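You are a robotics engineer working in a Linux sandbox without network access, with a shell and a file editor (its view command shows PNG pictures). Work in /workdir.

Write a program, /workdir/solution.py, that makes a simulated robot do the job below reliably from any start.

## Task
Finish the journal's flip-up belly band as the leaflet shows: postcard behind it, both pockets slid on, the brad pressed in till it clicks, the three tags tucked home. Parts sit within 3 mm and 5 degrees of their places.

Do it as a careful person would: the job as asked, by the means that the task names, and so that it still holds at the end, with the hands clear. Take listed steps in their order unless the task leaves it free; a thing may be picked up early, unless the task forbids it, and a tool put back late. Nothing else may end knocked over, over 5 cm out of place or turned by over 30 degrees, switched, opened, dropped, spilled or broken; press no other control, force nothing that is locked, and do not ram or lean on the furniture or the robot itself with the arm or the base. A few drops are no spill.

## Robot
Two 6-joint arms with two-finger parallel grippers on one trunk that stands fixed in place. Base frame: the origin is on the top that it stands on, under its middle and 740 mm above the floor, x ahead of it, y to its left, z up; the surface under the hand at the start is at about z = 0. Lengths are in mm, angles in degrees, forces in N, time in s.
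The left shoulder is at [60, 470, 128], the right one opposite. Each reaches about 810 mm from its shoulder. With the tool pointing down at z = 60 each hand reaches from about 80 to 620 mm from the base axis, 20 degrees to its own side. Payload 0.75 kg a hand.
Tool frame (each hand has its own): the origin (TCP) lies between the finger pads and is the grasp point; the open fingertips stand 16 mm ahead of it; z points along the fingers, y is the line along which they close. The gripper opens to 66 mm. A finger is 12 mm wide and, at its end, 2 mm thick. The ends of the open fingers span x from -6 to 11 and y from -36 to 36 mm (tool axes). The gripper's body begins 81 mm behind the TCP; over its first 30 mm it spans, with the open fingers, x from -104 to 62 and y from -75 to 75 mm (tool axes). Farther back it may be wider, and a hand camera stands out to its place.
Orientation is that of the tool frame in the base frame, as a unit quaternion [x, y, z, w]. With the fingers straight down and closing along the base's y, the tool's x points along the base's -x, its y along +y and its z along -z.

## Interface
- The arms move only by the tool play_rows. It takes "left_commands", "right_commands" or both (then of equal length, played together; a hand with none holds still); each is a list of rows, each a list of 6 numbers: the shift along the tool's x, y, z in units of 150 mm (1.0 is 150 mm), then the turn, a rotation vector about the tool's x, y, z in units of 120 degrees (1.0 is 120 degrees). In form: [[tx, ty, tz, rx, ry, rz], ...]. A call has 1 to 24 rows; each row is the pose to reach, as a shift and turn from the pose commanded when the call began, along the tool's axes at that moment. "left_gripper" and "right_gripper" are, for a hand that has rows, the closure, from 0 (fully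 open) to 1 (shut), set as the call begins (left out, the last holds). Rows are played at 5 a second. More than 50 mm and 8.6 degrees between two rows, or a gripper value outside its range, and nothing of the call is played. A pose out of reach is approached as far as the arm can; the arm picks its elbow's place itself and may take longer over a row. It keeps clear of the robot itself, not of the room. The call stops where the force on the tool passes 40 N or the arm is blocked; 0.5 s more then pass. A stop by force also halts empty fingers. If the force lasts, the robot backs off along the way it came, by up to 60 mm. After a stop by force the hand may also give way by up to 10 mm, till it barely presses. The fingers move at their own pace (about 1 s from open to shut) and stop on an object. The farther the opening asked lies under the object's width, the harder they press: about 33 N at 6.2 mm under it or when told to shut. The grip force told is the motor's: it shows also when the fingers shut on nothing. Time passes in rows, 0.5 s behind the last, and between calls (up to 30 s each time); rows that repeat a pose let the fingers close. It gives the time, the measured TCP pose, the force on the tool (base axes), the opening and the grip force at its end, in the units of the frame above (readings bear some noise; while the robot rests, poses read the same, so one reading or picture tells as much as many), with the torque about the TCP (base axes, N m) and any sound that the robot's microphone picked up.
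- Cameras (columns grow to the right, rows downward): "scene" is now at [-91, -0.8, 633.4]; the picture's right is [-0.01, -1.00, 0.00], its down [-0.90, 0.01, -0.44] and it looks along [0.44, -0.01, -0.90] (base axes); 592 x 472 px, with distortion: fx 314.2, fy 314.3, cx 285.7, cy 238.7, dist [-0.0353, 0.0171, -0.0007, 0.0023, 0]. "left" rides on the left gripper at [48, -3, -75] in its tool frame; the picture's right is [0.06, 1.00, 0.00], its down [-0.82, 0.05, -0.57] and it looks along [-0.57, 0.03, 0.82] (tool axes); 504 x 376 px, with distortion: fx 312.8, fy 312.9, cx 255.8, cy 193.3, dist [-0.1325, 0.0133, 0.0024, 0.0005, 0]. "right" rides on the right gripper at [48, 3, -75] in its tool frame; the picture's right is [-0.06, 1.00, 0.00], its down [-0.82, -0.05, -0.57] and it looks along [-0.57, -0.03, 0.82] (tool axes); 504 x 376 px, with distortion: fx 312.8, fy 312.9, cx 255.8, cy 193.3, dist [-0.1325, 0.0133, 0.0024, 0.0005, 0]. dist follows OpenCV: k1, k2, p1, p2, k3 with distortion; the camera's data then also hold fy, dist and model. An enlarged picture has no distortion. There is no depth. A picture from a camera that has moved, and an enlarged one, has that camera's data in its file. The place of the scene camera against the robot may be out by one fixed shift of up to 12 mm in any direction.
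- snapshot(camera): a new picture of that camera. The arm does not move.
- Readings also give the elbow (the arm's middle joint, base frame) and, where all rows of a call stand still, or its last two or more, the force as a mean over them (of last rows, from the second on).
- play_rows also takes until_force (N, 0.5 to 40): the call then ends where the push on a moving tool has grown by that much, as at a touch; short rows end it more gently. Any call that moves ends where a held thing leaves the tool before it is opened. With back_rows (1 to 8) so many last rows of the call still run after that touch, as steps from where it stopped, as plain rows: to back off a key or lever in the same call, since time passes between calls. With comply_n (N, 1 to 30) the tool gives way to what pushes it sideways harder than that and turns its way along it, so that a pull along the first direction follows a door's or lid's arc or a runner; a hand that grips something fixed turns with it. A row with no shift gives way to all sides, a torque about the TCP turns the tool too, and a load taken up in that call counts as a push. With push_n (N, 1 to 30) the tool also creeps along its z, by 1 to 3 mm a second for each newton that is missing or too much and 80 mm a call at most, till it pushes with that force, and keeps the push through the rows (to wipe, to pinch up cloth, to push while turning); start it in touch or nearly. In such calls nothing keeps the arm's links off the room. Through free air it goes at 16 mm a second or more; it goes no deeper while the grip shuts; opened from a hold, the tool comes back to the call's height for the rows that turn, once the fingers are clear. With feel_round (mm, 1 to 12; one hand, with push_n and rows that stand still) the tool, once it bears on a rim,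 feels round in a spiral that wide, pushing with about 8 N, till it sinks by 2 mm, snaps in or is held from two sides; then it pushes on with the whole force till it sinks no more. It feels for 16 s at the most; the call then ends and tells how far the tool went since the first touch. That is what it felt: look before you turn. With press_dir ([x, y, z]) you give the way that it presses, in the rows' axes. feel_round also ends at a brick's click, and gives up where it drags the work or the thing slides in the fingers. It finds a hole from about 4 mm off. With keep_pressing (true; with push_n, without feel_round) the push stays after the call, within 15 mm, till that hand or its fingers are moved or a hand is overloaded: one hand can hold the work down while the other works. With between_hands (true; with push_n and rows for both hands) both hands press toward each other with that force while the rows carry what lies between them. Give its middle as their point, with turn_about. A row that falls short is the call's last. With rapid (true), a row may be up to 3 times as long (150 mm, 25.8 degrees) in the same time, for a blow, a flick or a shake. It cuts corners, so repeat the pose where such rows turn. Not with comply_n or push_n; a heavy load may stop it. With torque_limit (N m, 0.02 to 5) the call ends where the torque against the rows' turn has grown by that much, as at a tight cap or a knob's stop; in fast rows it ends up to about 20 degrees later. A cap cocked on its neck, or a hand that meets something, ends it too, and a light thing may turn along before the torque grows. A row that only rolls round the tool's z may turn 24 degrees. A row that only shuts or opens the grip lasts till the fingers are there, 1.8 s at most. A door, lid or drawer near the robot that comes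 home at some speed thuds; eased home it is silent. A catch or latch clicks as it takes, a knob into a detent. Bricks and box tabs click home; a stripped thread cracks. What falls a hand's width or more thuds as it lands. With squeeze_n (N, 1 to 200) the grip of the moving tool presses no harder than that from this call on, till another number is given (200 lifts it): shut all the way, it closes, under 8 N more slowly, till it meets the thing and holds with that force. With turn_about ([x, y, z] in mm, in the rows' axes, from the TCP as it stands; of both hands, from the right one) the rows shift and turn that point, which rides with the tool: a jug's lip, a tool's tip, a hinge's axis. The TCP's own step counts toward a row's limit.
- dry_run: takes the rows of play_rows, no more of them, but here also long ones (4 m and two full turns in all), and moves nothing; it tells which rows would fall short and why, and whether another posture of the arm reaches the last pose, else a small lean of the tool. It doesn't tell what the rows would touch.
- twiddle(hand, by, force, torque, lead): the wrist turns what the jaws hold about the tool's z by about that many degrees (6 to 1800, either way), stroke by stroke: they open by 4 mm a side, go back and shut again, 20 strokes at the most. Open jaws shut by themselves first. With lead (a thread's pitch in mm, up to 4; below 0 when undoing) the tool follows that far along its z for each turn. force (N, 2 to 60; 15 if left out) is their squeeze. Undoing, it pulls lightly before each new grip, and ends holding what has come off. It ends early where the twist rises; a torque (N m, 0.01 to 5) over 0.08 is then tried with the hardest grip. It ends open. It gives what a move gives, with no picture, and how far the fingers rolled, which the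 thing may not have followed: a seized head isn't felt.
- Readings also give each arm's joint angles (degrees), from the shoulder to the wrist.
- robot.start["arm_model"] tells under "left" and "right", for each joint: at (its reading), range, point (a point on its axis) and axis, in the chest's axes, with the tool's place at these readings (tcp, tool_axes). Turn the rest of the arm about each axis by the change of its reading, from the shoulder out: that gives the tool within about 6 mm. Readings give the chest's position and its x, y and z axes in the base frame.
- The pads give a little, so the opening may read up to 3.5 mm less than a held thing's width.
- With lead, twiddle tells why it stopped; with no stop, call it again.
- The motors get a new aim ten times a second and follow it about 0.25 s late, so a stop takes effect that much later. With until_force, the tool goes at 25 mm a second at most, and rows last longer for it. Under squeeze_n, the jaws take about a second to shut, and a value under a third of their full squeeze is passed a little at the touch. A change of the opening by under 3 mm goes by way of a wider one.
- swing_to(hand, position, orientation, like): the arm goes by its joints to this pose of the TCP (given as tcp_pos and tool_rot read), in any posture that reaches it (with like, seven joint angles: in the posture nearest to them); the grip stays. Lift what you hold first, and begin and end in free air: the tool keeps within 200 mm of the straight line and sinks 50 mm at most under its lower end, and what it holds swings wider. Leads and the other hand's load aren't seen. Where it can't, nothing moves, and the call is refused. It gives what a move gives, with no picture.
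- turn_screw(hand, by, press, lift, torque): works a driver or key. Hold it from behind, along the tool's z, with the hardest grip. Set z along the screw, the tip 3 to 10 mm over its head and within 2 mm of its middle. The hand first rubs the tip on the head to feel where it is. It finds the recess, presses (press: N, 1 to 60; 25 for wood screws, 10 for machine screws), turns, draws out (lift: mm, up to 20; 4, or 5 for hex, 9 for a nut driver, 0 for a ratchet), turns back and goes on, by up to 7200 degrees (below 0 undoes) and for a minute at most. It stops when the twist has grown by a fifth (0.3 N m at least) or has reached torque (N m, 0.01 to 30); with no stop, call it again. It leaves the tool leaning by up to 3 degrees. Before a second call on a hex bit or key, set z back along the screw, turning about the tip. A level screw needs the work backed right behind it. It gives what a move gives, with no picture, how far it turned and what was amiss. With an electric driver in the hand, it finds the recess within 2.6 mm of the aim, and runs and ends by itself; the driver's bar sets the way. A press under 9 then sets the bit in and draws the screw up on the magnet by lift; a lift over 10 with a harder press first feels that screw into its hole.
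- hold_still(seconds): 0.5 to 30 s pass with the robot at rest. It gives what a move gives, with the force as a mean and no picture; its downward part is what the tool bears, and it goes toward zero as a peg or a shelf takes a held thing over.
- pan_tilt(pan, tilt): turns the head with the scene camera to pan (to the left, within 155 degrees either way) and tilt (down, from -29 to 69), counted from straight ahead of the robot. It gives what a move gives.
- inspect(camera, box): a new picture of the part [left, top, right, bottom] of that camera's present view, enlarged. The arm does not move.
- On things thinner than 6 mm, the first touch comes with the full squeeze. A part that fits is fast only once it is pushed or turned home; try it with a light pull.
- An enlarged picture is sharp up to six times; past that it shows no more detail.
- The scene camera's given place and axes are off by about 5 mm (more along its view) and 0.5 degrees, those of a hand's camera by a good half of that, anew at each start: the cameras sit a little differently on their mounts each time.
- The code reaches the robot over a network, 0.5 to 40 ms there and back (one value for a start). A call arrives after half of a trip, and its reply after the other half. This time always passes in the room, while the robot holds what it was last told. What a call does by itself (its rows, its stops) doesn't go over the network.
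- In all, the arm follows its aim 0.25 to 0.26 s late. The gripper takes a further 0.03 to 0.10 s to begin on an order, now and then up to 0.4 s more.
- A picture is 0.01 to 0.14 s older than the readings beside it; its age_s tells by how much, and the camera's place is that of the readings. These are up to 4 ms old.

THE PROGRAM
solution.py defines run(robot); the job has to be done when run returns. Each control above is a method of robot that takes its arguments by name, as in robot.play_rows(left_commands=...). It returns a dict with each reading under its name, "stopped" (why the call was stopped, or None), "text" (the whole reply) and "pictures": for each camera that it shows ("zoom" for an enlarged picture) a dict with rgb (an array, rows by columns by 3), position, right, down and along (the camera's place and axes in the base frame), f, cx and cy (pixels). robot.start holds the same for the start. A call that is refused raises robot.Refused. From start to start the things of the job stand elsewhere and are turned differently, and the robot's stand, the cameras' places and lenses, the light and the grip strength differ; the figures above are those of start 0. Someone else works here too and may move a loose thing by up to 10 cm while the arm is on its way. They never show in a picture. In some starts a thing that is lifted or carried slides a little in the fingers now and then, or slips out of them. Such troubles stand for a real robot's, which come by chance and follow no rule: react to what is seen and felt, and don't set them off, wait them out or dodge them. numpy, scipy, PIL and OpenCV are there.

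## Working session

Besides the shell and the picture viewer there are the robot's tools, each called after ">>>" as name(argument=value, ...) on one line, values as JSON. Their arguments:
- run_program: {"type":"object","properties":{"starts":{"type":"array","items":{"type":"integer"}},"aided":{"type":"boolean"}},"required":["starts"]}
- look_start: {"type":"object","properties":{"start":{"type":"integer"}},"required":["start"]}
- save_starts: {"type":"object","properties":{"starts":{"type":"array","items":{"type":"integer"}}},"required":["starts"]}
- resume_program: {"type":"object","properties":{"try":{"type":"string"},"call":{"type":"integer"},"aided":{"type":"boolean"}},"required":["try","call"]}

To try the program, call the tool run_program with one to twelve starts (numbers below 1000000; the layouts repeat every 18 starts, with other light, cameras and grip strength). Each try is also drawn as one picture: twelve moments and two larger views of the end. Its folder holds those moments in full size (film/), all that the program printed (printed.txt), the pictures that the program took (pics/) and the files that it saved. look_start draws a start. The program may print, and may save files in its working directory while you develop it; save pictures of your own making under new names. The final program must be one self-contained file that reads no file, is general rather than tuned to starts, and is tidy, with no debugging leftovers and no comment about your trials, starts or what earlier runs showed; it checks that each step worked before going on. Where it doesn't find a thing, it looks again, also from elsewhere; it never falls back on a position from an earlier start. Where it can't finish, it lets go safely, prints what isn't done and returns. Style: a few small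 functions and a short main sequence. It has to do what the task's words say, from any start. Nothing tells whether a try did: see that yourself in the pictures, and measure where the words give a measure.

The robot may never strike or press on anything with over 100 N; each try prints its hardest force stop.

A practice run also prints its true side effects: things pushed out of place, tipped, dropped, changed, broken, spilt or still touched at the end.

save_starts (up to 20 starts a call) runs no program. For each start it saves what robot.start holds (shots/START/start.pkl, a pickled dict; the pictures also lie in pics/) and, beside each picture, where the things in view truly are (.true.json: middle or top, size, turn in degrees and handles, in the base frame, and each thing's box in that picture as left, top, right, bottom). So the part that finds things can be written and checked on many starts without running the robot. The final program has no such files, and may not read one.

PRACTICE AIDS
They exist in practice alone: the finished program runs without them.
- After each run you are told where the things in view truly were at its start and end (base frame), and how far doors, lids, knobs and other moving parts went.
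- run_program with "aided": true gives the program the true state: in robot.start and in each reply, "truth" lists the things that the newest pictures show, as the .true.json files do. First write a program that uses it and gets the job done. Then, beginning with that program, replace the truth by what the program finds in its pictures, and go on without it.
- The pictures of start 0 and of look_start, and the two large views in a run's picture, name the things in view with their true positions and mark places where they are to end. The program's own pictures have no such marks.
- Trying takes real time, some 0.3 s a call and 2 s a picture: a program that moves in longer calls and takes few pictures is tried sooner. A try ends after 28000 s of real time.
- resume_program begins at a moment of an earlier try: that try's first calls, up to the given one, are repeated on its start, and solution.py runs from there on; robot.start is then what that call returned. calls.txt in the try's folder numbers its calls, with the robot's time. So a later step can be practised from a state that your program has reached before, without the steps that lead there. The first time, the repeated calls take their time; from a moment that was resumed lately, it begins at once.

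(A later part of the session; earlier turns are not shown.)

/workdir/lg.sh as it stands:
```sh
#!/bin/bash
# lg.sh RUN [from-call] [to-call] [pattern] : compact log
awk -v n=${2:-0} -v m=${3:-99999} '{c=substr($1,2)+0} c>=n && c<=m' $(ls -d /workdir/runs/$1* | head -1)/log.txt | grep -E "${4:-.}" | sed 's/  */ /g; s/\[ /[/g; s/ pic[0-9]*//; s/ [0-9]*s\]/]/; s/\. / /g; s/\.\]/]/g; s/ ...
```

>>> run_program(starts=[130,133,134,135,131,127,128,129,139,140,141,124], aided=true)

```text
start 130: the program ran to its end; ended at 781 s after 726 calls; force stops 0; side effects: none; picture: runs/053_start130/film.png
truly, at the start (base frame, mm): open journal middle [248.0, 86.0, 14.0], turned -93.0 degrees; fern postcard middle [175.0, -188.0, 20.0], turned -85.0 degrees; rose pocket middle [334.0, -145.0, 20.0], turned -85.0 degrees; blue pocket middle [254.0, -152.0, 20.0], turned -85.0 degrees; kraft button tag middle [357.0, -248.0, 20.0], turned -85.0 degrees; striped button tag middle [299.0, -253.0, 20.0], turned -85.0 degrees; dotted button tag middle [241.0, -258.0, 20.0], turned -85.0 degrees; brass brad middle [173.0, -289.0, 20.0], turned -85.0 degrees; belly band middle [361.0, 20.0, 132.0], turned to 97.0 degrees (shut 0.0, open 150.0); belly band leaflet middle [501.0, 211.0, 133.0], turned -93.0 degrees; ephemera board middle [259.0, -211.0, 10.0], turned -85.0 degrees
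truly, at the end (base frame, mm): open journal middle [249.0, 88.0, 14.0], turned -93.0 degrees; fern postcard middle [251.0, 28.0, 27.0], turned -93.0 degrees; rose pocket middle [295.0, 24.0, 29.0], turned -93.0 degrees; blue pocket middle [206.0, 29.0, 29.0], turned -94.0 degrees; kraft button tag middle [295.0, 10.0, 35.0], turned -93.0 degrees; striped button tag middle [205.0, 15.0, 35.0], turned -95.0 degrees; dotted button tag middle [193.0, 176.0, 27.0], turned -93.0 degrees; brass brad middle [152.0, 33.0, 29.0], turned -91.0 degrees; pink toddler t-shirt middle [288.0, 556.0, 23.0]; ephemera board middle [259.0, -211.0, 10.0], turned -85.0 degrees; belly band leaflet middle [501.0, 211.0, 133.0], turned -93.0 degrees
truly, parts that move: belly band turns from 0 (shut) to 150 (open) degrees: 97 at the start, -0 to 97 on the way, -0 at the end
The belly band is finished.
END fern -0.2,0.1,0,0; rose 1.5,-0.7,0,0; blue 1.2,0.1,0,-1; brass 0.0,0.0,0,0; kraft 1.5,0.0,0,0; striped 1.2,-0.1,0,-2; dotted 0.4,-0.5,0,0 calls 725

start 133: the program ran to its end; ended at 913 s after 830 calls; force stops 0; side effects: none; picture: runs/053_start133/film.png
truly, at the start (base frame, mm): open journal middle [223.0, 71.0, 14.0], turned -95.0 degrees; fern postcard middle [168.0, -175.0, 20.0], turned -90.0 degrees; rose pocket middle [330.0, -145.0, 20.0], turned -90.0 degrees; blue pocket middle [250.0, -145.0, 20.0], turned -90.0 degrees; kraft button tag middle [344.0, -250.0, 20.0], turned -90.0 degrees; striped button tag middle [286.0, -250.0, 20.0], turned -90.0 degrees; dotted button tag middle [228.0, -250.0, 20.0], turned -90.0 degrees; brass brad middle [142.0, -238.0, 19.0], turned 175.0 degrees; belly band middle [335.0, 1.0, 132.0], turned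 to 97.0 degrees (shut 0.0, open 150.0); ephemera board middle [250.0, -205.0, 10.0], turned -90.0 degrees; belly band leaflet middle [504.0, 215.0, 133.0], turned -90.0 degrees
truly, at the end (base frame, mm): open journal middle [254.0, 67.0, 14.0], turned -95.0 degrees; fern postcard middle [253.0, 7.0, 27.0], turned -95.0 degrees; rose pocket middle [297.0, 2.0, 29.0], turned -96.0 degrees; blue pocket middle [208.0, 10.0, 29.0], turned -95.0 degrees; kraft button tag middle [296.0, -12.0, 35.0], turned -95.0 degrees; striped button tag middle [206.0, -3.0, 35.0], turned -95.0 degrees; dotted button tag middle [201.0, 158.0, 27.0], turned -96.0 degrees; brass brad middle [155.0, 15.0, 29.0], turned -128.0 degrees; pink toddler t-shirt middle [288.0, 556.0, 23.0]; ephemera board middle [250.0, -205.0, 10.0], turned -90.0 degrees; belly band leaflet middle [504.0, 215.0, 133.0], turned -90.0 degrees
truly, parts that move: belly band turns from 0 (shut) to 150 (open) degrees: 97 at the start, -0 to 98.8 on the way, -0 at the end
the blue pocket is not in the fingers
The belly band is finished.
END fern -0.1,-0.8,0,0; rose 1.0,-1.5,0,-1; blue 0.8,-0.9,0,0; brass 0.4,-0.1,0,0; kraft 1.0,-1.3,0,0; striped -0.1,-1.7,0,0; dotted -0.7,-0.7,0,-1 calls 829

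start 134: the program ran to its end; ended at 713 s after 668 calls; force stops 0; side effects: none; picture: runs/053_start134/film.png
truly, at the start (base frame, mm): open journal middle [247.0, 94.0, 14.0], turned -61.0 degrees; fern postcard middle [181.0, -182.0, 20.0], turned -88.0 degrees; rose pocket middle [341.0, -146.0, 20.0], turned -88.0 degrees; blue pocket middle [262.0, -149.0, 20.0], turned -88.0 degrees; kraft button tag middle [359.0, -250.0, 20.0], turned -88.0 degrees; striped button tag middle [301.0, -253.0, 20.0], turned -88.0 degrees; dotted button tag middle [243.0, -255.0, 20.0], turned -88.0 degrees; brass brad middle [173.0, -282.0, 20.0], turned -88.0 degrees; belly band middle [378.0, 98.0, 132.0], turned to 97.0 degrees (shut 0.0, open 150.0); ephemera board middle [264.0, -209.0, 10.0], turned -88.0 degrees; belly band leaflet middle [525.0, 260.0, 133.0], turned -90.0 degrees
truly, at the end (base frame, mm): open journal middle [247.0, 95.0, 14.0], turned -61.0 degrees; fern postcard middle [281.0, 46.0, 27.0], turned -61.0 degrees; rose pocket middle [318.0, 67.0, 29.0], turned -61.0 degrees; blue pocket middle [240.0, 24.0, 29.0], turned -61.0 degrees; kraft button tag middle [325.0, 54.0, 35.0], turned -61.0 degrees; striped button tag middle [248.0, 11.0, 35.0], turned -61.0 degrees; dotted button tag middle [153.0, 142.0, 27.0], turned -62.0 degrees; brass brad middle [193.0, -3.0, 29.0], turned -60.0 degrees; pink toddler t-shirt middle [288.0, 556.0, 23.0]; ephemera board middle [264.0, -208.0, 10.0], turned -88.0 degrees; belly band leaflet middle [525.0, 260.0, 133.0], turned -90.0 degrees; belly band middle [275.0, 42.0, 28.0], turned to -0.0 degrees (shut 0.0, open 150.0)
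truly, parts that move: belly band turns from 0 (shut) to 150 (open) degrees: 97 at the start, -0 to 97 on the way, -0 at the end
The belly band is finished.
END fern -0.7,1.0,0,0; rose -1.1,-1.5,0,0; blue -1.3,-0.5,0,0; brass -0.5,-0.7,0,0; kraft -0.3,-1.7,0,0; striped -0.0,0.2,0,0; dotted -1.4,0.6,0,-1 calls 667

start 135: the program ran to its end; ended at 682 s after 652 calls; force stops 0; side effects: none; picture: runs/053_start135/film.png
truly, at the start (base frame, mm): open journal middle [237.0, 58.0, 14.0], turned -97.0 degrees; fern postcard middle [168.0, -175.0, 20.0], turned -90.0 degrees; rose pocket middle [330.0, -145.0, 20.0], turned -90.0 degrees; blue pocket middle [250.0, -145.0, 20.0], turned -90.0 degrees; kraft button tag middle [344.0, -250.0, 20.0], turned -90.0 degrees; striped button tag middle [286.0, -250.0, 20.0], turned -90.0 degrees; dotted button tag middle [228.0, -250.0, 20.0], turned -90.0 degrees; brass brad middle [139.0, -260.0, 20.0], turned 69.0 degrees; belly band middle [345.0, -16.0, 132.0], turned to 97.0 degrees (shut 0.0, open 150.0); ephemera board middle [250.0, -205.0, 10.0], turned -90.0 degrees; belly band leaflet middle [519.0, 190.0, 133.0], turned -86.0 degrees
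truly, at the end (base frame, mm): open journal middle [259.0, 53.0, 14.0], turned -97.0 degrees; fern postcard middle [256.0, -7.0, 27.0], turned -97.0 degrees; rose pocket middle [300.0, -12.0, 29.0], turned -97.0 degrees; blue pocket middle [212.0, -3.0, 29.0], turned -97.0 degrees; kraft button tag middle [299.0, -27.0, 35.0], turned -96.0 degrees; striped button tag middle [210.0, -17.0, 35.0], turned -98.0 degrees; dotted button tag middle [211.0, 146.0, 27.0], turned -100.0 degrees; brass brad middle [158.0, 4.0, 29.0], turned 65.0 degrees; pink toddler t-shirt middle [288.0, 555.0, 23.0]; ephemera board middle [250.0, -205.0, 10.0], turned -90.0 degrees; belly band leaflet middle [519.0, 190.0, 133.0], turned -86.0 degrees
truly, parts that move: belly band turns from 0 (shut) to 150 (open) degrees: 97 at the start, -0 to 98.2 on the way, -0 at the end
The belly band is finished.
END fern -0.1,-0.7,0,0; rose -0.5,-1.4,0,0; blue 1.3,0.2,0,0; brass 0.9,-0.3,0,0; kraft 0.5,-0.5,0,1; striped 1.4,-0.1,0,-1; dotted -1.2,1.0,0,-3 calls 651

start 131: the program ran to its end; ended at 833 s after 820 calls; force stops 0; side effects: none; picture: runs/053_start131/film.png
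truly, at the start (base frame, mm): open journal middle [219.0, 80.0, 14.0], turned -98.0 degrees; fern postcard middle [175.0, -182.0, 20.0], turned -88.0 degrees; rose pocket middle [336.0, -146.0, 20.0], turned -88.0 degrees; blue pocket middle [256.0, -149.0, 20.0], turned -88.0 degrees; kraft button tag middle [353.0, -251.0, 20.0], turned -88.0 degrees; striped button tag middle [295.0, -253.0, 20.0], turned -88.0 degrees; dotted button tag middle [237.0, -255.0, 20.0], turned -88.0 degrees; brass brad middle [167.0, -282.0, 20.0], turned -88.0 degrees; belly band middle [326.0, 5.0, 132.0], turned to 97.0 degrees (shut 0.0, open 150.0); ephemera board middle [258.0, -209.0, 10.0], turned -88.0 degrees; belly band leaflet middle [502.0, 242.0, 133.0], turned -88.0 degrees
truly, at the end (base frame, mm): open journal middle [255.0, 49.0, 14.0], turned -95.0 degrees; fern postcard middle [254.0, -11.0, 27.0], turned -95.0 degrees; rose pocket middle [298.0, -14.0, 29.0], turned -95.0 degrees; blue pocket middle [209.0, -6.0, 29.0], turned -95.0 degrees; kraft button tag middle [297.0, -28.0, 35.0], turned -95.0 degrees; striped button tag middle [208.0, -19.0, 35.0], turned -95.0 degrees; dotted button tag middle [204.0, 140.0, 27.0], turned -96.0 degrees; brass brad middle [156.0, -2.0, 29.0], turned -93.0 degrees; pink toddler t-shirt middle [288.0, 556.0, 23.0]; ephemera board middle [258.0, -210.0, 10.0], turned -88.0 degrees; belly band leaflet middle [502.0, 242.0, 133.0], turned -88.0 degrees
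truly, parts that move: belly band turns from 0 (shut) to 150 (open) degrees: 97 at the start, -0 to 99.2 on the way, -0 at the end
the dotted tag drags the green pocket along
the dotted tag drags the green pocket along
The belly band is finished.
END fern -0.1,-0.8,0,0; rose -1.0,-1.7,0,0; blue -1.2,-1.0,0,0; brass -0.6,-0.2,0,0; kraft -1.0,-1.4,0,0; striped -2.2,-0.9,0,0; dotted -0.9,1.3,0,-1 calls 819

start 127: the program ran to its end; ended at 772 s after 720 calls; force stops 0; side effects: none; picture: runs/053_start127/film.png
truly, at the start (base frame, mm): open journal middle [245.0, 65.0, 14.0], turned -91.0 degrees; fern postcard middle [168.0, -175.0, 20.0], turned -90.0 degrees; rose pocket middle [330.0, -145.0, 20.0], turned -90.0 degrees; blue pocket middle [250.0, -145.0, 20.0], turned -90.0 degrees; kraft button tag middle [344.0, -250.0, 20.0], turned -90.0 degrees; striped button tag middle [286.0, -250.0, 20.0], turned -90.0 degrees; dotted button tag middle [228.0, -250.0, 20.0], turned -90.0 degrees; brass brad middle [157.0, -275.0, 20.0], turned -90.0 degrees; belly band middle [361.0, 4.0, 132.0], turned to 97.0 degrees (shut 0.0, open 150.0); ephemera board middle [250.0, -205.0, 10.0], turned -90.0 degrees; belly band leaflet middle [507.0, 172.0, 133.0], turned -91.0 degrees
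truly, at the end (base frame, mm): open journal middle [246.0, 65.0, 14.0], turned -91.0 degrees; fern postcard middle [251.0, 5.0, 27.0], turned -90.0 degrees; rose pocket middle [295.0, 6.0, 29.0], turned -91.0 degrees; blue pocket middle [206.0, 6.0, 29.0], turned -91.0 degrees; kraft button tag middle [294.0, -9.0, 35.0], turned -90.0 degrees; striped button tag middle [205.0, -8.0, 35.0], turned -92.0 degrees; dotted button tag middle [187.0, 152.0, 27.0], turned -93.0 degrees; brass brad middle [151.0, 6.0, 29.0], turned -90.0 degrees; pink toddler t-shirt middle [288.0, 555.0, 23.0]; ephemera board middle [250.0, -205.0, 10.0], turned -90.0 degrees; belly band leaflet middle [507.0, 172.0, 133.0], turned -91.0 degrees
truly, parts that move: belly band turns from 0 (shut) to 150 (open) degrees: 97 at the start, -0 to 97 on the way, -0 at the end
The belly band is finished.
END fern -0.1,1.0,0,1; rose -1.9,0.0,0,0; blue -0.3,1.0,0,0; brass 0.6,0.0,0,0; kraft -0.8,-0.7,0,1; striped -0.3,0.3,0,-1; dotted -0.7,-0.5,0,-2 calls 719

start 128: the program ran to its end; ended at 804 s after 772 calls; force stops 0; side effects: none; picture: runs/053_start128/film.png
truly, at the start (base frame, mm): open journal middle [214.0, 77.0, 14.0], turned -106.0 degrees; fern postcard middle [168.0, -175.0, 20.0], turned -90.0 degrees; rose pocket middle [330.0, -145.0, 20.0], turned -90.0 degrees; blue pocket middle [250.0, -145.0, 20.0], turned -90.0 degrees; kraft button tag middle [344.0, -250.0, 20.0], turned -90.0 degrees; striped button tag middle [286.0, -250.0, 20.0], turned -90.0 degrees; dotted button tag middle [228.0, -250.0, 20.0], turned -90.0 degrees; brass brad middle [157.0, -275.0, 20.0], turned -90.0 degrees; belly band middle [309.0, -14.0, 132.0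], turned to 97.0 degrees (shut 0.0, open 150.0); ephemera board middle [250.0, -205.0, 10.0], turned -90.0 degrees; belly band leaflet middle [522.0, 237.0, 133.0], turned -88.0 degrees
truly, at the end (base frame, mm): open journal middle [253.0, 54.0, 14.0], turned -106.0 degrees; fern postcard middle [241.0, -5.0, 27.0], turned -106.0 degrees; rose pocket middle [284.0, -18.0, 29.0], turned -106.0 degrees; blue pocket middle [198.0, 7.0, 29.0], turned -107.0 degrees; kraft button tag middle [279.0, -31.0, 35.0], turned -106.0 degrees; striped button tag middle [193.0, -7.0, 35.0], turned -107.0 degrees; dotted button tag middle [218.0, 153.0, 27.0], turned -107.0 degrees; brass brad middle [146.0, 22.0, 29.0], turned -106.0 degrees; pink toddler t-shirt middle [288.0, 556.0, 23.0]; ephemera board middle [250.0, -205.0, 10.0], turned -90.0 degrees; belly band leaflet middle [522.0, 237.0, 133.0], turned -88.0 degrees
truly, parts that move: belly band turns from 0 (shut) to 150 (open) degrees: 97 at the start, -0 to 98.7 on the way, -0 at the end
the dotted tag drags the green pocket along
The belly band is finished.
END fern 0.0,-0.3,0,0; rose 0.7,-0.4,0,0; blue 0.3,0.1,0,-1; brass 0.3,-0.0,0,0; kraft 0.5,-1.6,0,0; striped 1.2,-0.9,0,-1; dotted -0.2,-0.9,0,-1 calls 771

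start 129: the program ran to its end; ended at 710 s after 688 calls; force stops 0; side effects: none; picture: runs/053_start129/film.png
truly, at the start (base frame, mm): open journal middle [274.0, 80.0, 14.0], turned -85.0 degrees; fern postcard middle [219.0, -150.0, 20.0], turned -90.0 degrees; rose pocket middle [381.0, -120.0, 20.0], turned -90.0 degrees; blue pocket middle [301.0, -120.0, 20.0], turned -90.0 degrees; kraft button tag middle [395.0, -225.0, 20.0], turned -90.0 degrees; striped button tag middle [337.0, -225.0, 20.0], turned -90.0 degrees; dotted button tag middle [279.0, -225.0, 20.0], turned -90.0 degrees; brass brad middle [232.0, -266.0, 19.0], turned -118.0 degrees; belly band middle [395.0, 30.0, 132.0], turned to 97.0 degrees (shut 0.0, open 150.0); belly band leaflet middle [554.0, 190.0, 133.0], turned -90.0 degrees; ephemera board middle [301.0, -180.0, 10.0], turned -90.0 degrees
truly, at the end (base frame, mm): open journal middle [275.0, 81.0, 14.0], turned -85.0 degrees; fern postcard middle [286.0, 23.0, 27.0], turned -84.0 degrees; rose pocket middle [331.0, 25.0, 29.0], turned -85.0 degrees; blue pocket middle [240.0, 18.0, 29.0], turned -85.0 degrees; kraft button tag middle [332.0, 11.0, 35.0], turned -83.0 degrees; striped button tag middle [242.0, 4.0, 35.0], turned -85.0 degrees; dotted button tag middle [207.0, 161.0, 27.0], turned -86.0 degrees; brass brad middle [186.0, 13.0, 29.0], turned -112.0 degrees; pink toddler t-shirt middle [338.0, 555.0, 23.0]; ephemera board middle [302.0, -180.0, 10.0], turned -90.0 degrees
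truly, parts that move: belly band turns from 0 (shut) to 150 (open) degrees: 97 at the start, -0 to 97 on the way, -0 at the end
The belly band is finished.
END fern -1.3,0.9,0,1; rose 0.7,0.9,0,0; blue -0.3,-0.4,0,0; brass -0.0,-0.6,0,0; kraft 0.7,0.7,0,2; striped -0.2,0.4,0,0; dotted -0.3,-0.8,0,-1 calls 687

start 139: the program ran to its end; ended at 416 s after 295 calls; force stops 0; side effects: none; picture: runs/053_start139/film.png
truly, at the start (base frame, mm): open journal middle [221.0, 95.0, 14.0], turned -82.0 degrees; fern postcard middle [169.0, -157.0, 20.0], turned -95.0 degrees; rose pocket middle [333.0, -140.0, 20.0], turned -95.0 degrees; blue pocket middle [253.0, -133.0, 20.0], turned -95.0 degrees; kraft button tag middle [338.0, -246.0, 20.0], turned -95.0 degrees; striped button tag middle [281.0, -241.0, 20.0], turned -95.0 degrees; dotted button tag middle [223.0, -236.0, 20.0], turned -95.0 degrees; brass brad middle [150.0, -255.0, 20.0], turned -95.0 degrees; belly band middle [345.0, 50.0, 132.0], turned to 97.0 degrees (shut 0.0, open 150.0); ephemera board middle [248.0, -193.0, 10.0], turned -95.0 degrees; belly band leaflet middle [514.0, 176.0, 133.0], turned -94.0 degrees
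truly, at the end (base frame, mm): open journal middle [232.0, 95.0, 14.0], turned -83.0 degrees; fern postcard middle [246.0, 36.0, 27.0], turned -82.0 degrees; rose pocket middle [333.0, -139.0, 20.0], turned -95.0 degrees; blue pocket middle [254.0, -133.0, 20.0], turned -95.0 degrees; kraft button tag middle [339.0, -245.0, 20.0], turned -95.0 degrees; striped button tag middle [281.0, -241.0, 20.0], turned -95.0 degrees; dotted button tag middle [223.0, -236.0, 20.0], turned -95.0 degrees; brass brad middle [150.0, -255.0, 20.0], turned -95.0 degrees; pink toddler t-shirt middle [288.0, 555.0, 23.0]; ephemera board middle [249.0, -193.0, 10.0], turned -95.0 degrees; belly band leaflet middle [514.0, 176.0, 133.0], turned -94.0 degrees; belly band middle [239.0, 36.0, 28.0], turned to -0.0 degrees (shut 0.0, open 150.0)
truly, parts that move: belly band turns from 0 (shut) to 150 (open) degrees: 97 at the start, -0 to 97.3 on the way, -0 at the end
the rose pocket is not in the fingers
the right hand has met something
the rose pocket is not where it was
the rose pocket is not where it was
the right hand has met something
the rose pocket is not where it was
Not done: rose pocket, blue pocket, brad, kraft tag, striped tag, dotted tag
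END fern 0.3,1.7,0,1; rose -; blue -; brass -; kraft -; striped -; dotted - calls 294

start 140: the program ran to its end; ended at 723 s after 675 calls; force stops 0; side effects: none; picture: runs/053_start140/film.png
truly, at the start (base frame, mm): open journal middle [219.0, 95.0, 14.0], turned -102.0 degrees; fern postcard middle [182.0, -162.0, 20.0], turned -90.0 degrees; rose pocket middle [344.0, -132.0, 20.0], turned -90.0 degrees; blue pocket middle [264.0, -132.0, 20.0], turned -90.0 degrees; kraft button tag middle [358.0, -237.0, 20.0], turned -90.0 degrees; striped button tag middle [300.0, -237.0, 20.0], turned -90.0 degrees; dotted button tag middle [242.0, -237.0, 20.0], turned -90.0 degrees; brass brad middle [163.0, -238.0, 19.0], turned -17.0 degrees; belly band middle [320.0, 12.0, 132.0], turned to 97.0 degrees (shut 0.0, open 150.0); belly band leaflet middle [503.0, 237.0, 133.0], turned -92.0 degrees; ephemera board middle [264.0, -192.0, 10.0], turned -90.0 degrees
truly, at the end (base frame, mm): open journal middle [259.0, 81.0, 14.0], turned -102.0 degrees; fern postcard middle [251.0, 21.0, 27.0], turned -102.0 degrees; rose pocket middle [294.0, 12.0, 29.0], turned -103.0 degrees; blue pocket middle [207.0, 31.0, 29.0], turned -102.0 degrees; kraft button tag middle [291.0, -2.0, 35.0], turned -102.0 degrees; striped button tag middle [204.0, 17.0, 35.0], turned -102.0 degrees; dotted button tag middle [220.0, 178.0, 27.0], turned -105.0 degrees; brass brad middle [154.0, 42.0, 29.0], turned -30.0 degrees; pink toddler t-shirt middle [288.0, 555.0, 23.0]; ephemera board middle [264.0, -192.0, 10.0], turned -90.0 degrees; belly band leaflet middle [503.0, 237.0, 133.0], turned -92.0 degrees; belly band middle [245.0, 22.0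, 28.0], turned to -0.0 degrees (shut 0.0, open 150.0)
truly, parts that move: belly band turns from 0 (shut) to 150 (open) degrees: 97 at the start, -0 to 99.4 on the way, -0 at the end
The belly band is finished.
END fern 0.4,-0.4,0,0; rose 0.2,-1.4,0,-1; blue -0.3,-0.5,0,0; brass -0.0,-0.6,0,0; kraft 0.5,-1.4,0,0; striped 0.0,-0.5,0,0; dotted -1.5,1.7,0,-3 calls 674

start 141: the program ran to its end; ended at 759 s after 740 calls; force stops 0; side effects: none; picture: runs/053_start141/film.png
truly, at the start (base frame, mm): open journal middle [277.0, 91.0, 14.0], turned -78.0 degrees; fern postcard middle [240.0, -165.0, 20.0], turned -94.0 degrees; rose pocket middle [404.0, -147.0, 20.0], turned -94.0 degrees; blue pocket middle [324.0, -141.0, 20.0], turned -94.0 degrees; kraft button tag middle [410.0, -253.0, 20.0], turned -94.0 degrees; striped button tag middle [352.0, -248.0, 20.0], turned -94.0 degrees; dotted button tag middle [295.0, -244.0, 20.0], turned -94.0 degrees; brass brad middle [222.0, -264.0, 20.0], turned -94.0 degrees; belly band middle [403.0, 56.0, 132.0], turned to 97.0 degrees (shut 0.0, open 150.0); ephemera board middle [320.0, -201.0, 10.0], turned -94.0 degrees; belly band leaflet middle [559.0, 196.0, 133.0], turned -96.0 degrees
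truly, at the end (base frame, mm): open journal middle [277.0, 91.0, 14.0], turned -78.0 degrees; fern postcard middle [296.0, 34.0, 27.0], turned -77.0 degrees; rose pocket middle [339.0, 43.0, 29.0], turned -78.0 degrees; blue pocket middle [251.0, 23.0, 29.0], turned -76.0 degrees; kraft button tag middle [342.0, 28.0, 35.0], turned -78.0 degrees; striped button tag middle [255.0, 9.0, 35.0], turned -77.0 degrees; dotted button tag middle [200.0, 163.0, 27.0], turned -79.0 degrees; brass brad middle [198.0, 12.0, 29.0], turned -82.0 degrees; pink toddler t-shirt middle [338.0, 555.0, 23.0]; ephemera board middle [319.0, -202.0, 10.0], turned -94.0 degrees; folded toddler t-shirt middle [70.0, 760.0, 36.0], turned -89.0 degrees
truly, parts that move: belly band turns from 0 (shut) to 150 (open) degrees: 97 at the start, -0 to 97 on the way, -0 at the end
The belly band is finished.
END fern -0.3,1.7,0,1; rose -0.2,0.7,0,0; blue 1.1,0.4,0,2; brass 0.8,0.3,0,0; kraft 1.1,0.5,0,0; striped 1.6,1.4,0,1; dotted -1.1,-0.3,0,-1 calls 739

start 124: the program ran to its end; ended at 1256 s after 1165 calls; force stops 0; side effects: none; picture: runs/053_start124/film.png
truly, at the start (base frame, mm): open journal middle [225.0, 76.0, 14.0], turned -106.0 degrees; fern postcard middle [178.0, -186.0, 20.0], turned -87.0 degrees; rose pocket middle [338.0, -147.0, 20.0], turned -87.0 degrees; blue pocket middle [258.0, -151.0, 20.0], turned -87.0 degrees; kraft button tag middle [358.0, -251.0, 20.0], turned -87.0 degrees; striped button tag middle [300.0, -254.0, 20.0], turned -87.0 degrees; dotted button tag middle [244.0, -256.0, 20.0], turned -84.0 degrees; brass brad middle [220.0, -297.0, 19.0], turned -138.0 degrees; belly band middle [322.0, -13.0, 132.0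], turned to 97.0 degrees (shut 0.0, open 150.0); ephemera board middle [262.0, -211.0, 10.0], turned -87.0 degrees; belly band leaflet middle [514.0, 260.0, 133.0], turned -87.0 degrees
truly, at the end (base frame, mm): open journal middle [257.0, 67.0, 14.0], turned -106.0 degrees; fern postcard middle [246.0, 9.0, 27.0], turned -106.0 degrees; rose pocket middle [288.0, -4.0, 29.0], turned -107.0 degrees; blue pocket middle [203.0, 20.0, 29.0], turned -107.0 degrees; kraft button tag middle [284.0, -19.0, 35.0], turned -106.0 degrees; striped button tag middle [199.0, 7.0, 35.0], turned -107.0 degrees; dotted button tag middle [223.0, 166.0, 27.0], turned -106.0 degrees; brass brad middle [151.0, 35.0, 29.0], turned -70.0 degrees; pink toddler t-shirt middle [288.0, 555.0, 23.0]; ephemera board middle [262.0, -211.0, 10.0], turned -87.0 degrees; belly band leaflet middle [514.0, 260.0, 133.0], turned -87.0 degrees
truly, parts that move: belly band turns from 0 (shut) to 150 (open) degrees: 97 at the start, -0 to 100.9 on the way, -0 at the end
the right hand has met something
the right hand has met something
the right hand has met something
the right hand has met something
the right hand has met something
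the right hand has met something
The belly band is finished.
END fern -1.2,0.4,0,0; rose -0.3,-0.6,0,-1; blue 0.1,1.0,0,-1; brass -0.0,0.9,0,0; kraft 1.2,-0.3,0,0; striped -0.3,0.8,0,-1; dotted -0.5,0.0,0,0 calls 1164
```

```bash
cd /workdir; grep -n CHECKPOINT runs/053_start139/log.txt; ./lg.sh 053_start139 130 300 'rose|PRINT|WHERE' | head -70
```

```text
13:[24 73s] CHECKPOINT get_ready
23:[38 102s] CHECKPOINT left
33:[52 132s] CHECKPOINT right
61:[125 240s] CHECKPOINT postcard
68:[146 280s] CHECKPOINT band
228:[294 786s] CHECKPOINT rose
[150] fit51 look_for rose pocket sup 0.52 at [227.8 -238.6 15.2 -4 -3.6 2 ] d [-0.8 0.2 0.4 1.4 -3.4 1.1]
[152] fit52 look_for rose pocket sup 0.48 at [227.7 -238.5 15.3 -4 -3.5 1.9] d [-0.8 0.1 0.3 1.6 -3.4 1.1]
[152] fit53 look_for rose pocket sup 0.55 at [224.9 -240.4 9.6 -8.4 8.5 -5 ] d [-0.1 0.1 0.2 -0.2 -0 -0 ]
[154] fit54 look_for rose pocket sup 0.47 at [227.7 -238.5 15.4 -4 -3.6 2 ] d [-0.7 0.2 0.5 1.6 -3.2 1 ]
[154] fit55 look_for rose pocket sup 0.54 at [225 -240.5 9.4 -8.4 8.6 -4.9] d [-0.1 0.1 0.2 -0.2 0 -0.1]
[160] fit57 observe rose pocket sup 0.27 at [228 -239.2 17.1 -6 7.6 -4.6] d [3.1 1.2 7.4 0.3 -0.9 2.3]
[160] fit58 observe rose pocket sup 0.63 at [237.4 -239.8 16.8 -5.4 2.6 -0.2] d [12.5 0.6 7.2 4.1 -6.4 2.5]
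[160] fit59 observe rose pocket sup 0.70 at [237.3 -239.8 16.6 -5.2 1 -0.2] d [-0.1 -0 -0.2 -0.2 -1.6 0.2]
[162] fit60 observe rose pocket sup 0.46 at [237.3 -239.9 16.8 -5.1 0.6 0.1] d [0 -0.1 0.2 0.3 -0.4 0.1]
[162] fit61 observe rose pocket sup 0.54 at [239.1 -239.3 20.2 -5.2 0.7 0.2] d [1.9 0.5 3.6 0.4 -0.3 -0 ]
[162] fit62 observe rose pocket sup 0.52 at [239.1 -239.4 20.2 -5.1 0.1 -0 ] d [-0.1 -0.1 -0 -0.3 -0.6 0.1]
[162] fit63 observe rose pocket sup 0.50 at [235.4 -239.3 20.6 -0.8 -20.6 -5.3] d [-1.9 0.5 4 -6.2 -21.3 3.5]
[162] fit64 observe rose pocket sup 0.50 at [235.4 -239.3 20.8 -0.5 -20.9 -5.5] d [0 0 0.2 -0.2 -0.2 0.1]
[163] fit65 observe rose pocket sup 0.47 at [236.5 -240.2 14.7 -5.1 0.5 0.3] d [-0.1 -0.1 -0.3 0.4 0.4 -0.2]
[163] fit66 observe rose pocket sup 0.56 at [245.3 -236.9 31.1 -5.4 1.2 0.6] d [0.4 0.2 0.6 0.6 1.2 -0.3]
[163] fit67 observe rose pocket sup 0.62 at [245.1 -237.1 30.3 -7.9 9.9 8 ] d [0.1 -0.1 0.3 2.9 1 -1.1]
[181] PRINT the rose pocket is not in the fingers
[181] WHERE Trouble finish/place_part/bring_over/lift/check
[190] fit69 look_for rose pocket sup 0.50 at [227.5 -238.3 15.7 -4 -3.5 1.9] d [-1 0.3 0.8 1.4 -3.4 1.1]
[190] fit70 look_for rose pocket sup 0.56 at [225.5 -241 8.4 -8.2 8.5 -4.9] d [0.1 -0.1 -0.1 -0.3 -0 -0.1]
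[192] fit71 look_for rose pocket sup 0.49 at [227.6 -238.4 15.5 -4.2 -3.4 1.8] d [-0.9 0.3 0.7 1.4 -3.3 1 ]
[192] fit72 look_for rose pocket sup 0.56 at [225.5 -241 8.4 -8.3 8.4 -4.7] d [-0.2 0.2 0.4 -0.2 0.1 -0.2]
[194] fit73 look_for rose pocket sup 0.50 at [227.5 -238.4 15.7 -4.1 -3.5 2 ] d [0.8 0.2 0.9 1.3 -3.6 1.4]
[194] fit74 look_for rose pocket sup 0.54 at [225.1 -240.7 9.2 -8.4 8.6 -5 ] d [-0.1 0.1 0.2 -0.1 0 -0.1]
[199] fit76 observe rose pocket sup 0.30 at [226.8 -241.9 3.2 -5.3 8.3 -2.9] d [1.3 -0.9 -5.2 1.8 -0.3 2.7]
[199] fit77 observe rose pocket sup 0.48 at [227.3 -241.3 -8.7 -5 9.1 -0.2] d [1.7 -0.3 -17.1 4.5 0.1 2.5]
[199] fit78 observe rose pocket sup 0.50 at [227.2 -241.1 -8.6 -5.1 9.2 0.5] d [-0 0.1 0 0.6 0.1 -0.1]
[199] fit79 observe rose pocket sup 0.50 at [232.4 -241.6 12.1 -5 12.9 2.7] d [6.9 -0.7 3.7 7.8 3.6 1.9]
[199] fit80 observe rose pocket sup 0.50 at [232.4 -241.8 11.3 -5 11.5 1.2] d [-0 -0.2 -0.8 -1.6 -1.2 0.3]
[200] fit81 observe rose pocket sup 0.44 at [234.5 -242 15 -5.5 -0.1 2.1] d [0 0.1 -0.1 1.4 -0.2 -0.2]
[200] fit82 observe rose pocket sup 0.58 at [229.2 -241 -4.7 -5.4 -3.5 1.8] d [-1 0.3 -3.6 0.9 -3.6 -0.1]
[200] fit83 observe rose pocket sup 0.68 at [233 -241.9 16.4 -5.5 -23.9 0.8] d [0.1 -0.1 0.7 -0.8 -0.6 0.1]
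[202] fit84 observe rose pocket sup 0.31 at [233.9 -242.5 16.6 -5.5 -23.8 2.3] d [0.9 -0.6 0.2 1.3 -0 0.6]
[202] fit85 observe rose pocket sup 0.34 at [234 -241.7 16 -7.4 -22 11.3] d [1 0.2 -0.3 9.8 0.8 2.2]
[202] fit86 observe rose pocket sup 0.33 at [234.2 -241.3 15.3 -7.9 -22.1 13.3] d [0.2 0.4 -0.7 1.8 -0.3 0.3]
[202] fit87 observe rose pocket sup 0.49 at [236.9 -239.3 0.5 -12 -37.7 15.7] d [3.9 2.7 -15.9 10.5 -15.5 1.1]
[202] fit88 observe rose pocket sup 0.50 at [236.8 -239.2 0.6 -12.4 -38 16.3] d [-0.1 0 0 0.4 -0.5 0 ]
[203] fit89 observe rose pocket sup 0.36 at [230.9 -243.4 12.7 -5.3 0.2 -0 ] d [0.2 0.1 -0.5 0.1 -0.2 -0.1]
[203] fit90 observe rose pocket sup 0.43 at [233 -241 -1.6 -4.8 2.4 0.9] d [-0.5 0.1 0.6 0.9 1.6 0.3]
[203] fit91 observe rose pocket sup 0.50 at [224.9 -241.5 17.7 0.3 31.4 6.6] d [-0.6 0.1 1.2 -1.5 0.8 -0 ]
[209] PRINT the right hand has met something
[209] WHERE Trouble finish/place_part/take/glide/step
[215] fit93 look_for rose pocket sup 0.39 at [226.5 -238.4 14.4 -5 0.6 1.3] d [-0.2 -0.1 -0.5 1.3 0.5 0 ]
[215] fit94 look_for rose pocket sup 0.45 at [225 -235.8 20.9 -3.8 -2.7 2.7] d [1.6 -0.7 -1.1 2.5 -3 1.4]
[215] fit95 look_for rose pocket sup 0.56 at [225.8 -240.7 8.4 -8.1 8.5 -4.4] d [-0 0 0 -0 -0 0]
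[217] fit96 look_for rose pocket sup 0.49 at [227.7 -238.3 15.5 -4.1 -3.4 1.9] d [-0.7 0.2 0.5 1.5 -2.9 1 ]
[217] fit97 look_for rose pocket sup 0.55 at [226.2 -241.3 7.4 -8.2 8.2 -4.6] d [-0.1 0.1 0.2 -0.1 -0.2 0.1]
[219] fit98 look_for rose pocket sup 0.37 at [226.5 -238.7 14 -5.1 0.3 1.3] d [-0 -0.3 -0.8 1.1 0.1 0.3]
[219] fit99 look_for rose pocket sup 0.43 at [224.7 -235.7 21.4 -3.9 -2.6 2.7] d [1.6 -0.5 -0.7 2.5 -3.1 1.5]
[219] fit100 look_for rose pocket sup 0.56 at [226.8 -241.8 6.2 -8.2 8.2 -4.7] d [0.2 -0.1 -0.3 -0.6 -0.1 0 ]
[224] fit102 observe rose pocket sup 0.26 at [227.1 -240.9 3.4 -5.1 8.3 -1.6] d [1.4 -0.2 -5 2.7 -0.5 2.6]
[224] fit103 observe rose pocket sup 0.45 at [232.5 -242.4 12 -5.1 11.9 0 ] d [6.8 -1.7 3.6 4.8 2.9 2.2]
[224] fit104 observe rose pocket sup 0.43 at [232.5 -242.4 12 -5 12 0.4] d [0 0 -0 0.4 0 0 ]
[224] fit105 observe rose pocket sup 0.45 at [232.5 -242.4 12 -5.1 11.9 0 ] d [6.8 -1.7 3.6 4.8 2.9 2.2]
[224] fit106 observe rose pocket sup 0.45 at [232.5 -242.3 12 -5.1 11.9 0.3] d [0 0 -0 0.2 -0 -0 ]
[225] fit107 observe rose pocket sup 0.44 at [234.7 -242.2 14.5 -5.8 -0.8 2.4] d [-0.1 -0.1 -0.2 2.2 -0.9 -0.5]
[225] fit108 observe rose pocket sup 0.59 at [229.7 -241.1 -4.3 -5.5 -4.1 1.2] d [-0.9 0.5 -3.4 0.7 -4.2 -0.1]
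[225] fit109 observe rose pocket sup 0.65 at [233.3 -242.1 16 -6.1 -23.7 1.5] d [0 -0.1 0.5 -0.9 -0.4 0.1]
[227] fit110 observe rose pocket sup 0.33 at [233.8 -242.6 16.7 -5.5 -24.3 3 ] d [0.5 -0.5 0.8 1.3 -0.7 1.2]
[227] fit111 observe rose pocket sup 0.30 at [234.4 -241.6 13.6 -7.1 -24.1 8.7] d [1.2 0.5 -2.4 6.5 -1.1 1.9]
[227] fit112 observe rose pocket sup 0.34 at [234.4 -241.4 14.1 -8.1 -24.2 12 ] d [-0.1 0.3 0.5 2.9 -0.5 0.4]
[227] fit113 observe rose pocket sup 0.35 at [234.2 -240.1 5.2 -5 -8.4 9.9] d [0.9 2.1 -10.7 9.5 14.5 3.4]
[227] fit114 observe rose pocket sup 0.35 at [234.1 -240.1 5.4 -5.1 -8.5 9.4] d [-0 -0.1 0.1 -0.5 -0.1 -0.2]
[228] fit115 observe rose pocket sup 0.40 at [230.7 -243.6 12.7 -5.4 0.4 -0.2] d [0.1 0 -0.3 -0.1 -0.1 -0.1]
[228] fit116 observe rose pocket sup 0.49 at [234 -239 -3.3 -5 0.1 -0.3] d [0.2 0.1 -0.6 0 -0.3 0.1]
[228] PRINT the rose pocket is not where it was
[228] WHERE Trouble finish/place_part/take/observe
[234] fit118 look_for rose pocket sup 0.42 at [226.2 -238.6 14.2 -5 1.1 1 ] d [-0.2 -0.3 -0.8 1 0.9 0.1]
[234] fit119 look_for rose pocket sup 0.47 at [224.7 -235.7 21.4 -3.8 -2.6 2.8] d [1.5 -0.5 -0.6 2.5 -3 1.5]
[234] fit120 look_for rose pocket sup 0.53 at [225.6 -240.7 8.6 -8.3 8.4 -4.8] d [0.2 -0.1 -0.3 -0.3 -0 -0.1]
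```

```bash
cd /workdir; ./lg.sh 053_start124 0 1200 'PRINT|WHERE|CHECK|PLAN|BRAD'; for r in 131 128; do ./lg.sh 053_start$r 500 900 'rel dotted|LOOK dotted|PRINT|observe green|true dotted|true open' | tail -n +6 | head -60; done
```

```text
[22] CHECKPOINT get_ready
[37] CHECKPOINT left
[51] CHECKPOINT right
[114] CHECKPOINT postcard
[135] CHECKPOINT band
[211] CHECKPOINT rose
[279] CHECKPOINT blue
[288] CHECKPOINT postcard2
[298] CHECKPOINT rose2
[315] BRAD 2 sup 0.81 (array([223.2, -304.4, 14.4]), 179, 11)
[315] PLAN right take [222 -305 14 45 32 -0] put [183 -193 22 -42 -47 0] tilt 100
[365] BRAD 2 sup 0.92 (array([181.3, -188.4, 22.8]), 92, -42)
[365] PLAN right take [182 -189 21 138 -48 0] put [153 29 33 -61 44 0] tilt 0
[425] PRINT the right hand has met something
[425] WHERE Trouble finish/press_brad/press_on_head/lean/glide/step
[444] BRAD 2 sup 0.68 (array([160.6, 57.7, 28.3]), 2, -77)
[456] BRAD 2 sup 0.86 (array([161 , 57.6, 28.5]), 180, -14)
[456] PLAN right take [162 59 27 45 -51 -0] put [183 -194 21 138 39 0] tilt 90
[517] BRAD 2 sup 0.88 (array([181.3, -192 , 22.6]), 91, -42)
[517] PLAN right take [182 -193 21 138 -48 0] put [153 28 34 -61 43 0] tilt 0
[585] CHECKPOINT brad
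[759] CHECKPOINT kraft
[777] PRINT the right hand has met something
[777] WHERE Trouble finish/place_part/take/glide/step
[794] PRINT the right hand has met something
[794] WHERE Trouble finish/place_part/bring_over/take/glide/step
[812] PRINT the right hand has met something
[812] WHERE Trouble finish/place_part/bring_over/take/glide/step
[829] PRINT the right hand has met something
[829] WHERE Trouble finish/place_part/bring_over/take/glide/step
[946] PRINT the right hand has met something
[946] WHERE Trouble finish/place_part/slide_home/glide/step
[1011] CHECKPOINT striped
[1129] CHECKPOINT dotted
[1139] CHECKPOINT postcard22
[1151] CHECKPOINT kraft2
[1162] CHECKPOINT striped2
[1164] CHECKPOINT brad2
[1164] PRINT The belly band is finished.
[1164] PRINT END fern -1.2,0.4,0,0; rose -0.3,-0.6,0,-1; blue 0.1,1.0,0,-1; brass -0.0,0.9,0,0; kraft 1.2,-0.3,0,0; striped -0.3,0
[580] true dotted [211.0, 217.0, 41.0] -98.0 1 [36.0, 47.0]
[580] fit188 observe green pocket sup 0.85 at [205.6 150.9 15 82.9 0.5 -0.1] d [1.1 -1.2 -0.1 0.2 -0.2 0.1]
[580] rel dotted tag [52.8 2.3 16.2 0.2 -1.4 0.3] start_tag
[585] true dotted [213.0, 213.0, 31.0] -98.0 1 [25.0, 37.0]
[586] fit190 observe green pocket sup 0.82 at [206 151.2 14.8 83.2 0.4 -0.1] d [0.3 0.3 -0.2 0.1 -0.1 0.4]
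[586] rel dotted tag [48.9 -0.4 5.4 -0.9 -0.9 -0.2] start_tag
[597] true dotted [211.0, 201.0, 27.0] -98.0 2 [21.0, 34.0]
[598] true dotted [210.0, 201.0, 27.0] -98.0 2 [21.0, 34.0]
[598] fit192 observe green pocket sup 0.88 at [206.1 151.8 14.7 83 0.4 -0.1] d [0.1 0.6 -0.1 0 0.1 -0.2]
[598] rel dotted tag [35.6 0.5 1.9 1.1 0 0.2] start_tag
[600] fit194 observe green pocket sup 0.88 at [206.1 151.8 14.7 82.9 0.3 -0 ] d [0 -0 -0 0 0.1 -0.1]
[600] rel dotted tag [35.5 0.8 2.1 1.1 0.3 0.1] slide_home
[602] true open journal [253.0, 72.0, 14.0] -98.0 0 [0.0, 28.0]
[602] true dotted [210.0, 191.0, 27.0] -100.0 2 [21.0, 34.0]
[603] fit196 observe green pocket sup 0.82 at [206 151.7 14.3 83.2 0.3 -0.1] d [-0.1 -0.1 -0.4 -0 -0 0.2]
[603] rel dotted tag [26.6 -1.4 1.2 -1 0.2 -0.1] slide_home
[605] true dotted [208.0, 180.0, 27.0] -100.0 0 [22.0, 33.0]
[606] fit198 observe green pocket sup 0.73 at [206.5 151.8 13.5 82.8 0.3 0 ] d [0.4 0.1 -0.8 0 0.1 -0.3]
[606] rel dotted tag [15.3 1.4 3.2 -0.8 -0.8 -0 ] slide_home
[608] true open journal [253.0, 71.0, 14.0] -98.0 0 [0.0, 28.0]
[608] true dotted [207.0, 171.0, 27.0] -101.0 0 [22.0, 33.0]
[609] fit200 observe green pocket sup 0.66 at [207.4 150.6 13.1 82.8 0.2 -0.1] d [0.9 -1.3 -0.4 0.1 -0.1 -0 ]
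[609] rel dotted tag [7.3 0.3 1.9 -3 -0.8 1.5] slide_home
[616] true dotted [206.0, 164.0, 27.0] -100.0 0 [22.0, 33.0]
[617] fit202 observe green pocket sup 0.61 at [208 150.9 12.9 82.8 0.2 -0.2] d [0.6 0.3 -0.2 -0.1 -0.1 -0 ]
[617] rel dotted tag [0 1 2.7 -1.3 -0.9 0.6] slide_home
[628] true dotted [206.0, 163.0, 27.0] -99.0 0 [22.0, 33.0]
[633] fit213 observe green pocket sup 0.78 at [204.6 149 15.4 82.8 1.2 0.1] d [0.2 -0.5 -0.8 -0.5 0.1 -0 ]
[650] true dotted [211.0, 216.0, 50.0] -99.0 0 [45.0, 56.0]
[653] true dotted [213.0, 213.0, 44.0] -98.0 1 [38.0, 49.0]
[654] fit217 observe green pocket sup 0.77 at [205 148.3 14.9 82.9 1.2 0.2] d [0.4 -0.7 -0.5 0.1 0.1 0.2]
[654] rel dotted tag [50.9 -0.5 19.4 -0.2 -0.9 -0.4] start_tag
[658] true dotted [212.0, 212.0, 31.0] -98.0 1 [25.0, 37.0]
[659] fit219 observe green pocket sup 1.00 at [205.1 148.2 14.9 82.9 1.2 0.2] d [0.1 -0.1 0 -0 -0 -0.1]
[659] rel dotted tag [49.9 0.2 6.8 0.3 -2 -0.1] start_tag
[667] true open journal [253.0, 70.0, 14.0] -98.0 0 [0.0, 28.0]
[667] true dotted [211.0, 201.0, 27.0] -101.0 3 [20.0, 34.0]
[668] fit221 observe green pocket sup 0.90 at [204.6 147.7 14.2 83.5 1.2 0.1] d [-0.4 -0.5 -0.7 -0 -0.1 0.7]
[668] rel dotted tag [39.9 -0.7 1.4 -2.8 -1.5 1.4] start_tag
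[670] fit223 observe green pocket sup 1.00 at [204.7 147.4 13.6 83.4 1.2 -0 ] d [0 -0.3 -0.6 -0 -0.1 -0.1]
[670] rel dotted tag [39.9 -0.2 3.2 -2.7 -1.3 2.2] slide_home
[672] true open journal [254.0, 60.0, 14.0] -97.0 0 [0.0, 28.0]
[672] true dotted [210.0, 190.0, 27.0] -100.0 3 [19.0, 34.0]
[673] fit225 observe green pocket sup 0.47 at [205.7 145.3 13.8 83.2 1.2 -0.1] d [1 -2.1 0.3 0 -0 -0.2]
[673] fit226 observe green pocket sup 0.46 at [205.6 145.6 14.5 83.5 1.1 -0 ] d [0.9 -1.8 0.9 0.1 -0 0.1]
[673] fit227 observe green pocket sup 0.49 at [205.6 145.6 14.7 83.5 1.2 -0.2] d [0 0 0.2 -0.1 -0.2 -0 ]
[673] fit228 observe green pocket sup 0.95 at [204.6 138.1 16 84.1 1.2 -0.1] d [-0.1 -9.3 2.4 -0 -0.1 0.7]
[673] fit229 observe green pocket sup 0.95 at [205 136.7 13.7 84.5 1.3 -0.5] d [0.4 -1.4 -2.3 -0.1 -0.3 0.4]
[673] rel dotted tag [38.8 -0.4 3.8 -2.9 0.1 1.8] slide_home
[673] PRINT the dotted tag drags the green pocket along
[680] true dotted [209.0, 190.0, 27.0] -100.0 2 [20.0, 34.0]
[687] fit238 observe green pocket sup 0.72 at [203.9 137.3 15.7 83.6 0.9 0.1] d [0.4 -0.4 -1.1 -0.8 0.1 -0.4]
[687] LOOK dotted tag [37.8 0 2.7 -1.9 -0.8 0.8]
[698] true dotted [210.0, 190.0, 27.0] -100.0 3 [20.0, 34.0]
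[699] fit241 observe green pocket sup 0.93 at [204.5 138.2 16.1 84 1 0.1] d [0.6 1 0.3 -0.1 -0 0.4]
[699] rel dotted tag [37.2 -0.2 1.3 -2.4 0.9 1.2] slide_home
[701] true open journal [255.0, 52.0, 14.0] -96.0 0 [0.0, 28.0]
[701] true dotted [208.0, 180.0, 27.0] -98.0 3 [20.0, 34.0]
[702] true open journal [255.0, 51.0, 14.0] -96.0 0 [0.0, 28.0]
[702] fit243 observe green pocket sup 0.41 at [203.9 136.2 16.3 83.2 1 0 ] d [-0.6 -2 0.3 -0 -0.1 -0.8]
[671] fit216 observe green pocket sup 0.82 at [220.4 155 15.1 73.4 0.1 -0.2] d [0.8 -1.7 -0.3 -0.1 -0.2 0.1]
[671] rel dotted tag [52.6 1.3 17.3 -0.1 -1.3 0.1] start_tag
[677] true dotted [234.0, 207.0, 32.0] -107.0 1 [25.0, 38.0]
[678] fit218 observe green pocket sup 0.99 at [221 155.2 15.1 74.2 0.1 -0.2] d [0.6 0.2 -0 0 0 0.8]
[678] rel dotted tag [49.2 -0.1 5.9 -0.7 -1.6 -0.1] start_tag
[685] true dotted [230.0, 194.0, 27.0] -106.0 2 [21.0, 34.0]
[686] fit220 observe green pocket sup 0.89 at [221.2 155.8 14.5 74.5 0 -0.3] d [0.2 0.5 -0.6 0 -0.1 0.4]
[686] rel dotted tag [35.9 0.4 1.7 0.7 0.2 0.6] start_tag
[688] fit222 observe green pocket sup 1.00 at [221.6 155.3 13.7 74.3 -0 -0.4] d [0.4 -0.4 -0.8 0 -0.2 -0.3]
[688] rel dotted tag [36.1 1.3 2.7 0.6 0.8 0.8] slide_home
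[690] true open journal [253.0, 55.0, 14.0] -106.0 0 [0.0, 28.0]
[690] true dotted [229.0, 184.0, 27.0] -107.0 2 [20.0, 34.0]
[691] fit224 observe green pocket sup 0.37 at [221.9 152.8 13.8 74 -0 -0.4] d [0.3 -2.5 0 0 0 -0.2]
[691] fit225 observe green pocket sup 0.54 at [220.2 150 14.5 69.2 0.1 -0.5] d [-1.3 -5.3 0.7 -0.1 -0 -5.1]
[691] fit226 observe green pocket sup 0.42 at [220.1 150 14.5 69 0.1 -0.6] d [-0.1 -0 0 -0.1 -0 -0.1]
[691] fit227 observe green pocket sup 1.00 at [216.6 156 22.4 73.3 0.3 1.1] d [-4.9 0.7 8.7 0.1 1.6 -0.9]
[691] fit228 observe green pocket sup 1.00 at [216.6 156 22.3 73.3 0.2 1.3] d [-0 0 -0.1 0.2 0.1 -0.1]
[691] rel dotted tag [27.1 -5 -6 1.1 0.8 -1.1] slide_home
[691] PRINT the dotted tag drags the green pocket along
[698] true open journal [253.0, 54.0, 14.0] -106.0 0 [0.0, 28.0]
[698] true dotted [228.0, 182.0, 27.0] -106.0 2 [21.0, 34.0]
[705] fit237 observe green pocket sup 0.75 at [218.7 148.4 16.6 73.3 0.6 0.1] d [0.5 0.2 -0.4 -0.6 0.3 -0.5]
[705] LOOK dotted tag [30.2 -0.1 1.5 1.2 -0.9 0.1]
[716] true dotted [228.0, 183.0, 27.0] -106.0 2 [21.0, 34.0]
[717] fit240 observe green pocket sup 0.91 at [218.9 148.8 16.3 74 0.6 0.2] d [0.2 0.3 -0.2 0 0.1 0.7]
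[717] rel dotted tag [30.2 -0.4 1.6 0.4 -0.1 0.9] slide_home
[719] true dotted [224.0, 172.0, 28.0] -106.0 2 [21.0, 34.0]
[720] fit242 observe green pocket sup 0.84 at [218.8 149.1 16.7 73.8 0.8 0.2] d [-0.1 0.4 0.3 -0.2 0.1 -0.2]
[720] rel dotted tag [18.2 0.6 1.3 0.4 -0.6 0.4] slide_home
[722] true dotted [221.0, 162.0, 28.0] -107.0 1 [22.0, 34.0]
[723] fit244 observe green pocket sup 0.83 at [218.8 148.7 16.4 73.3 1 0.2] d [-0 -0.5 -0.3 -0.2 0 -0.5]
[723] rel dotted tag [9 0.5 0.9 0.2 -0.6 1 ] slide_home
[728] true dotted [218.0, 153.0, 28.0] -107.0 1 [22.0, 34.0]
[729] fit246 observe green pocket sup 0.74 at [218.8 148.7 15.9 73.6 1.2 0.2] d [0.1 0 -0.5 -0.2 0.1 0.3]
[729] rel dotted tag [-0.1 0.8 1.5 -1 -0.1 -0.3] slide_home
[735] true dotted [218.0, 153.0, 27.0] -107.0 0 [22.0, 33.0]
[739] fit253 observe green pocket sup 0.78 at [218.3 148.7 16.4 73.2 0.9 0.6] d [0 0.5 -0.6 -0.7 0.8 -0.5]
[739] LOOK dotted tag [-0.6 0.9 1.1 0.2 -1.9 0.3]
[771] PRINT The belly band is finished.
[771] PRINT END fern 0.0,-0.3,0,0; rose 0.7,-0.4,0,0; blue 0.3,0.1,0,-1; brass 0.3,-0.0,0,0; kraft 0.5,-1.6,0,0; striped 1.2,-0.9,
```

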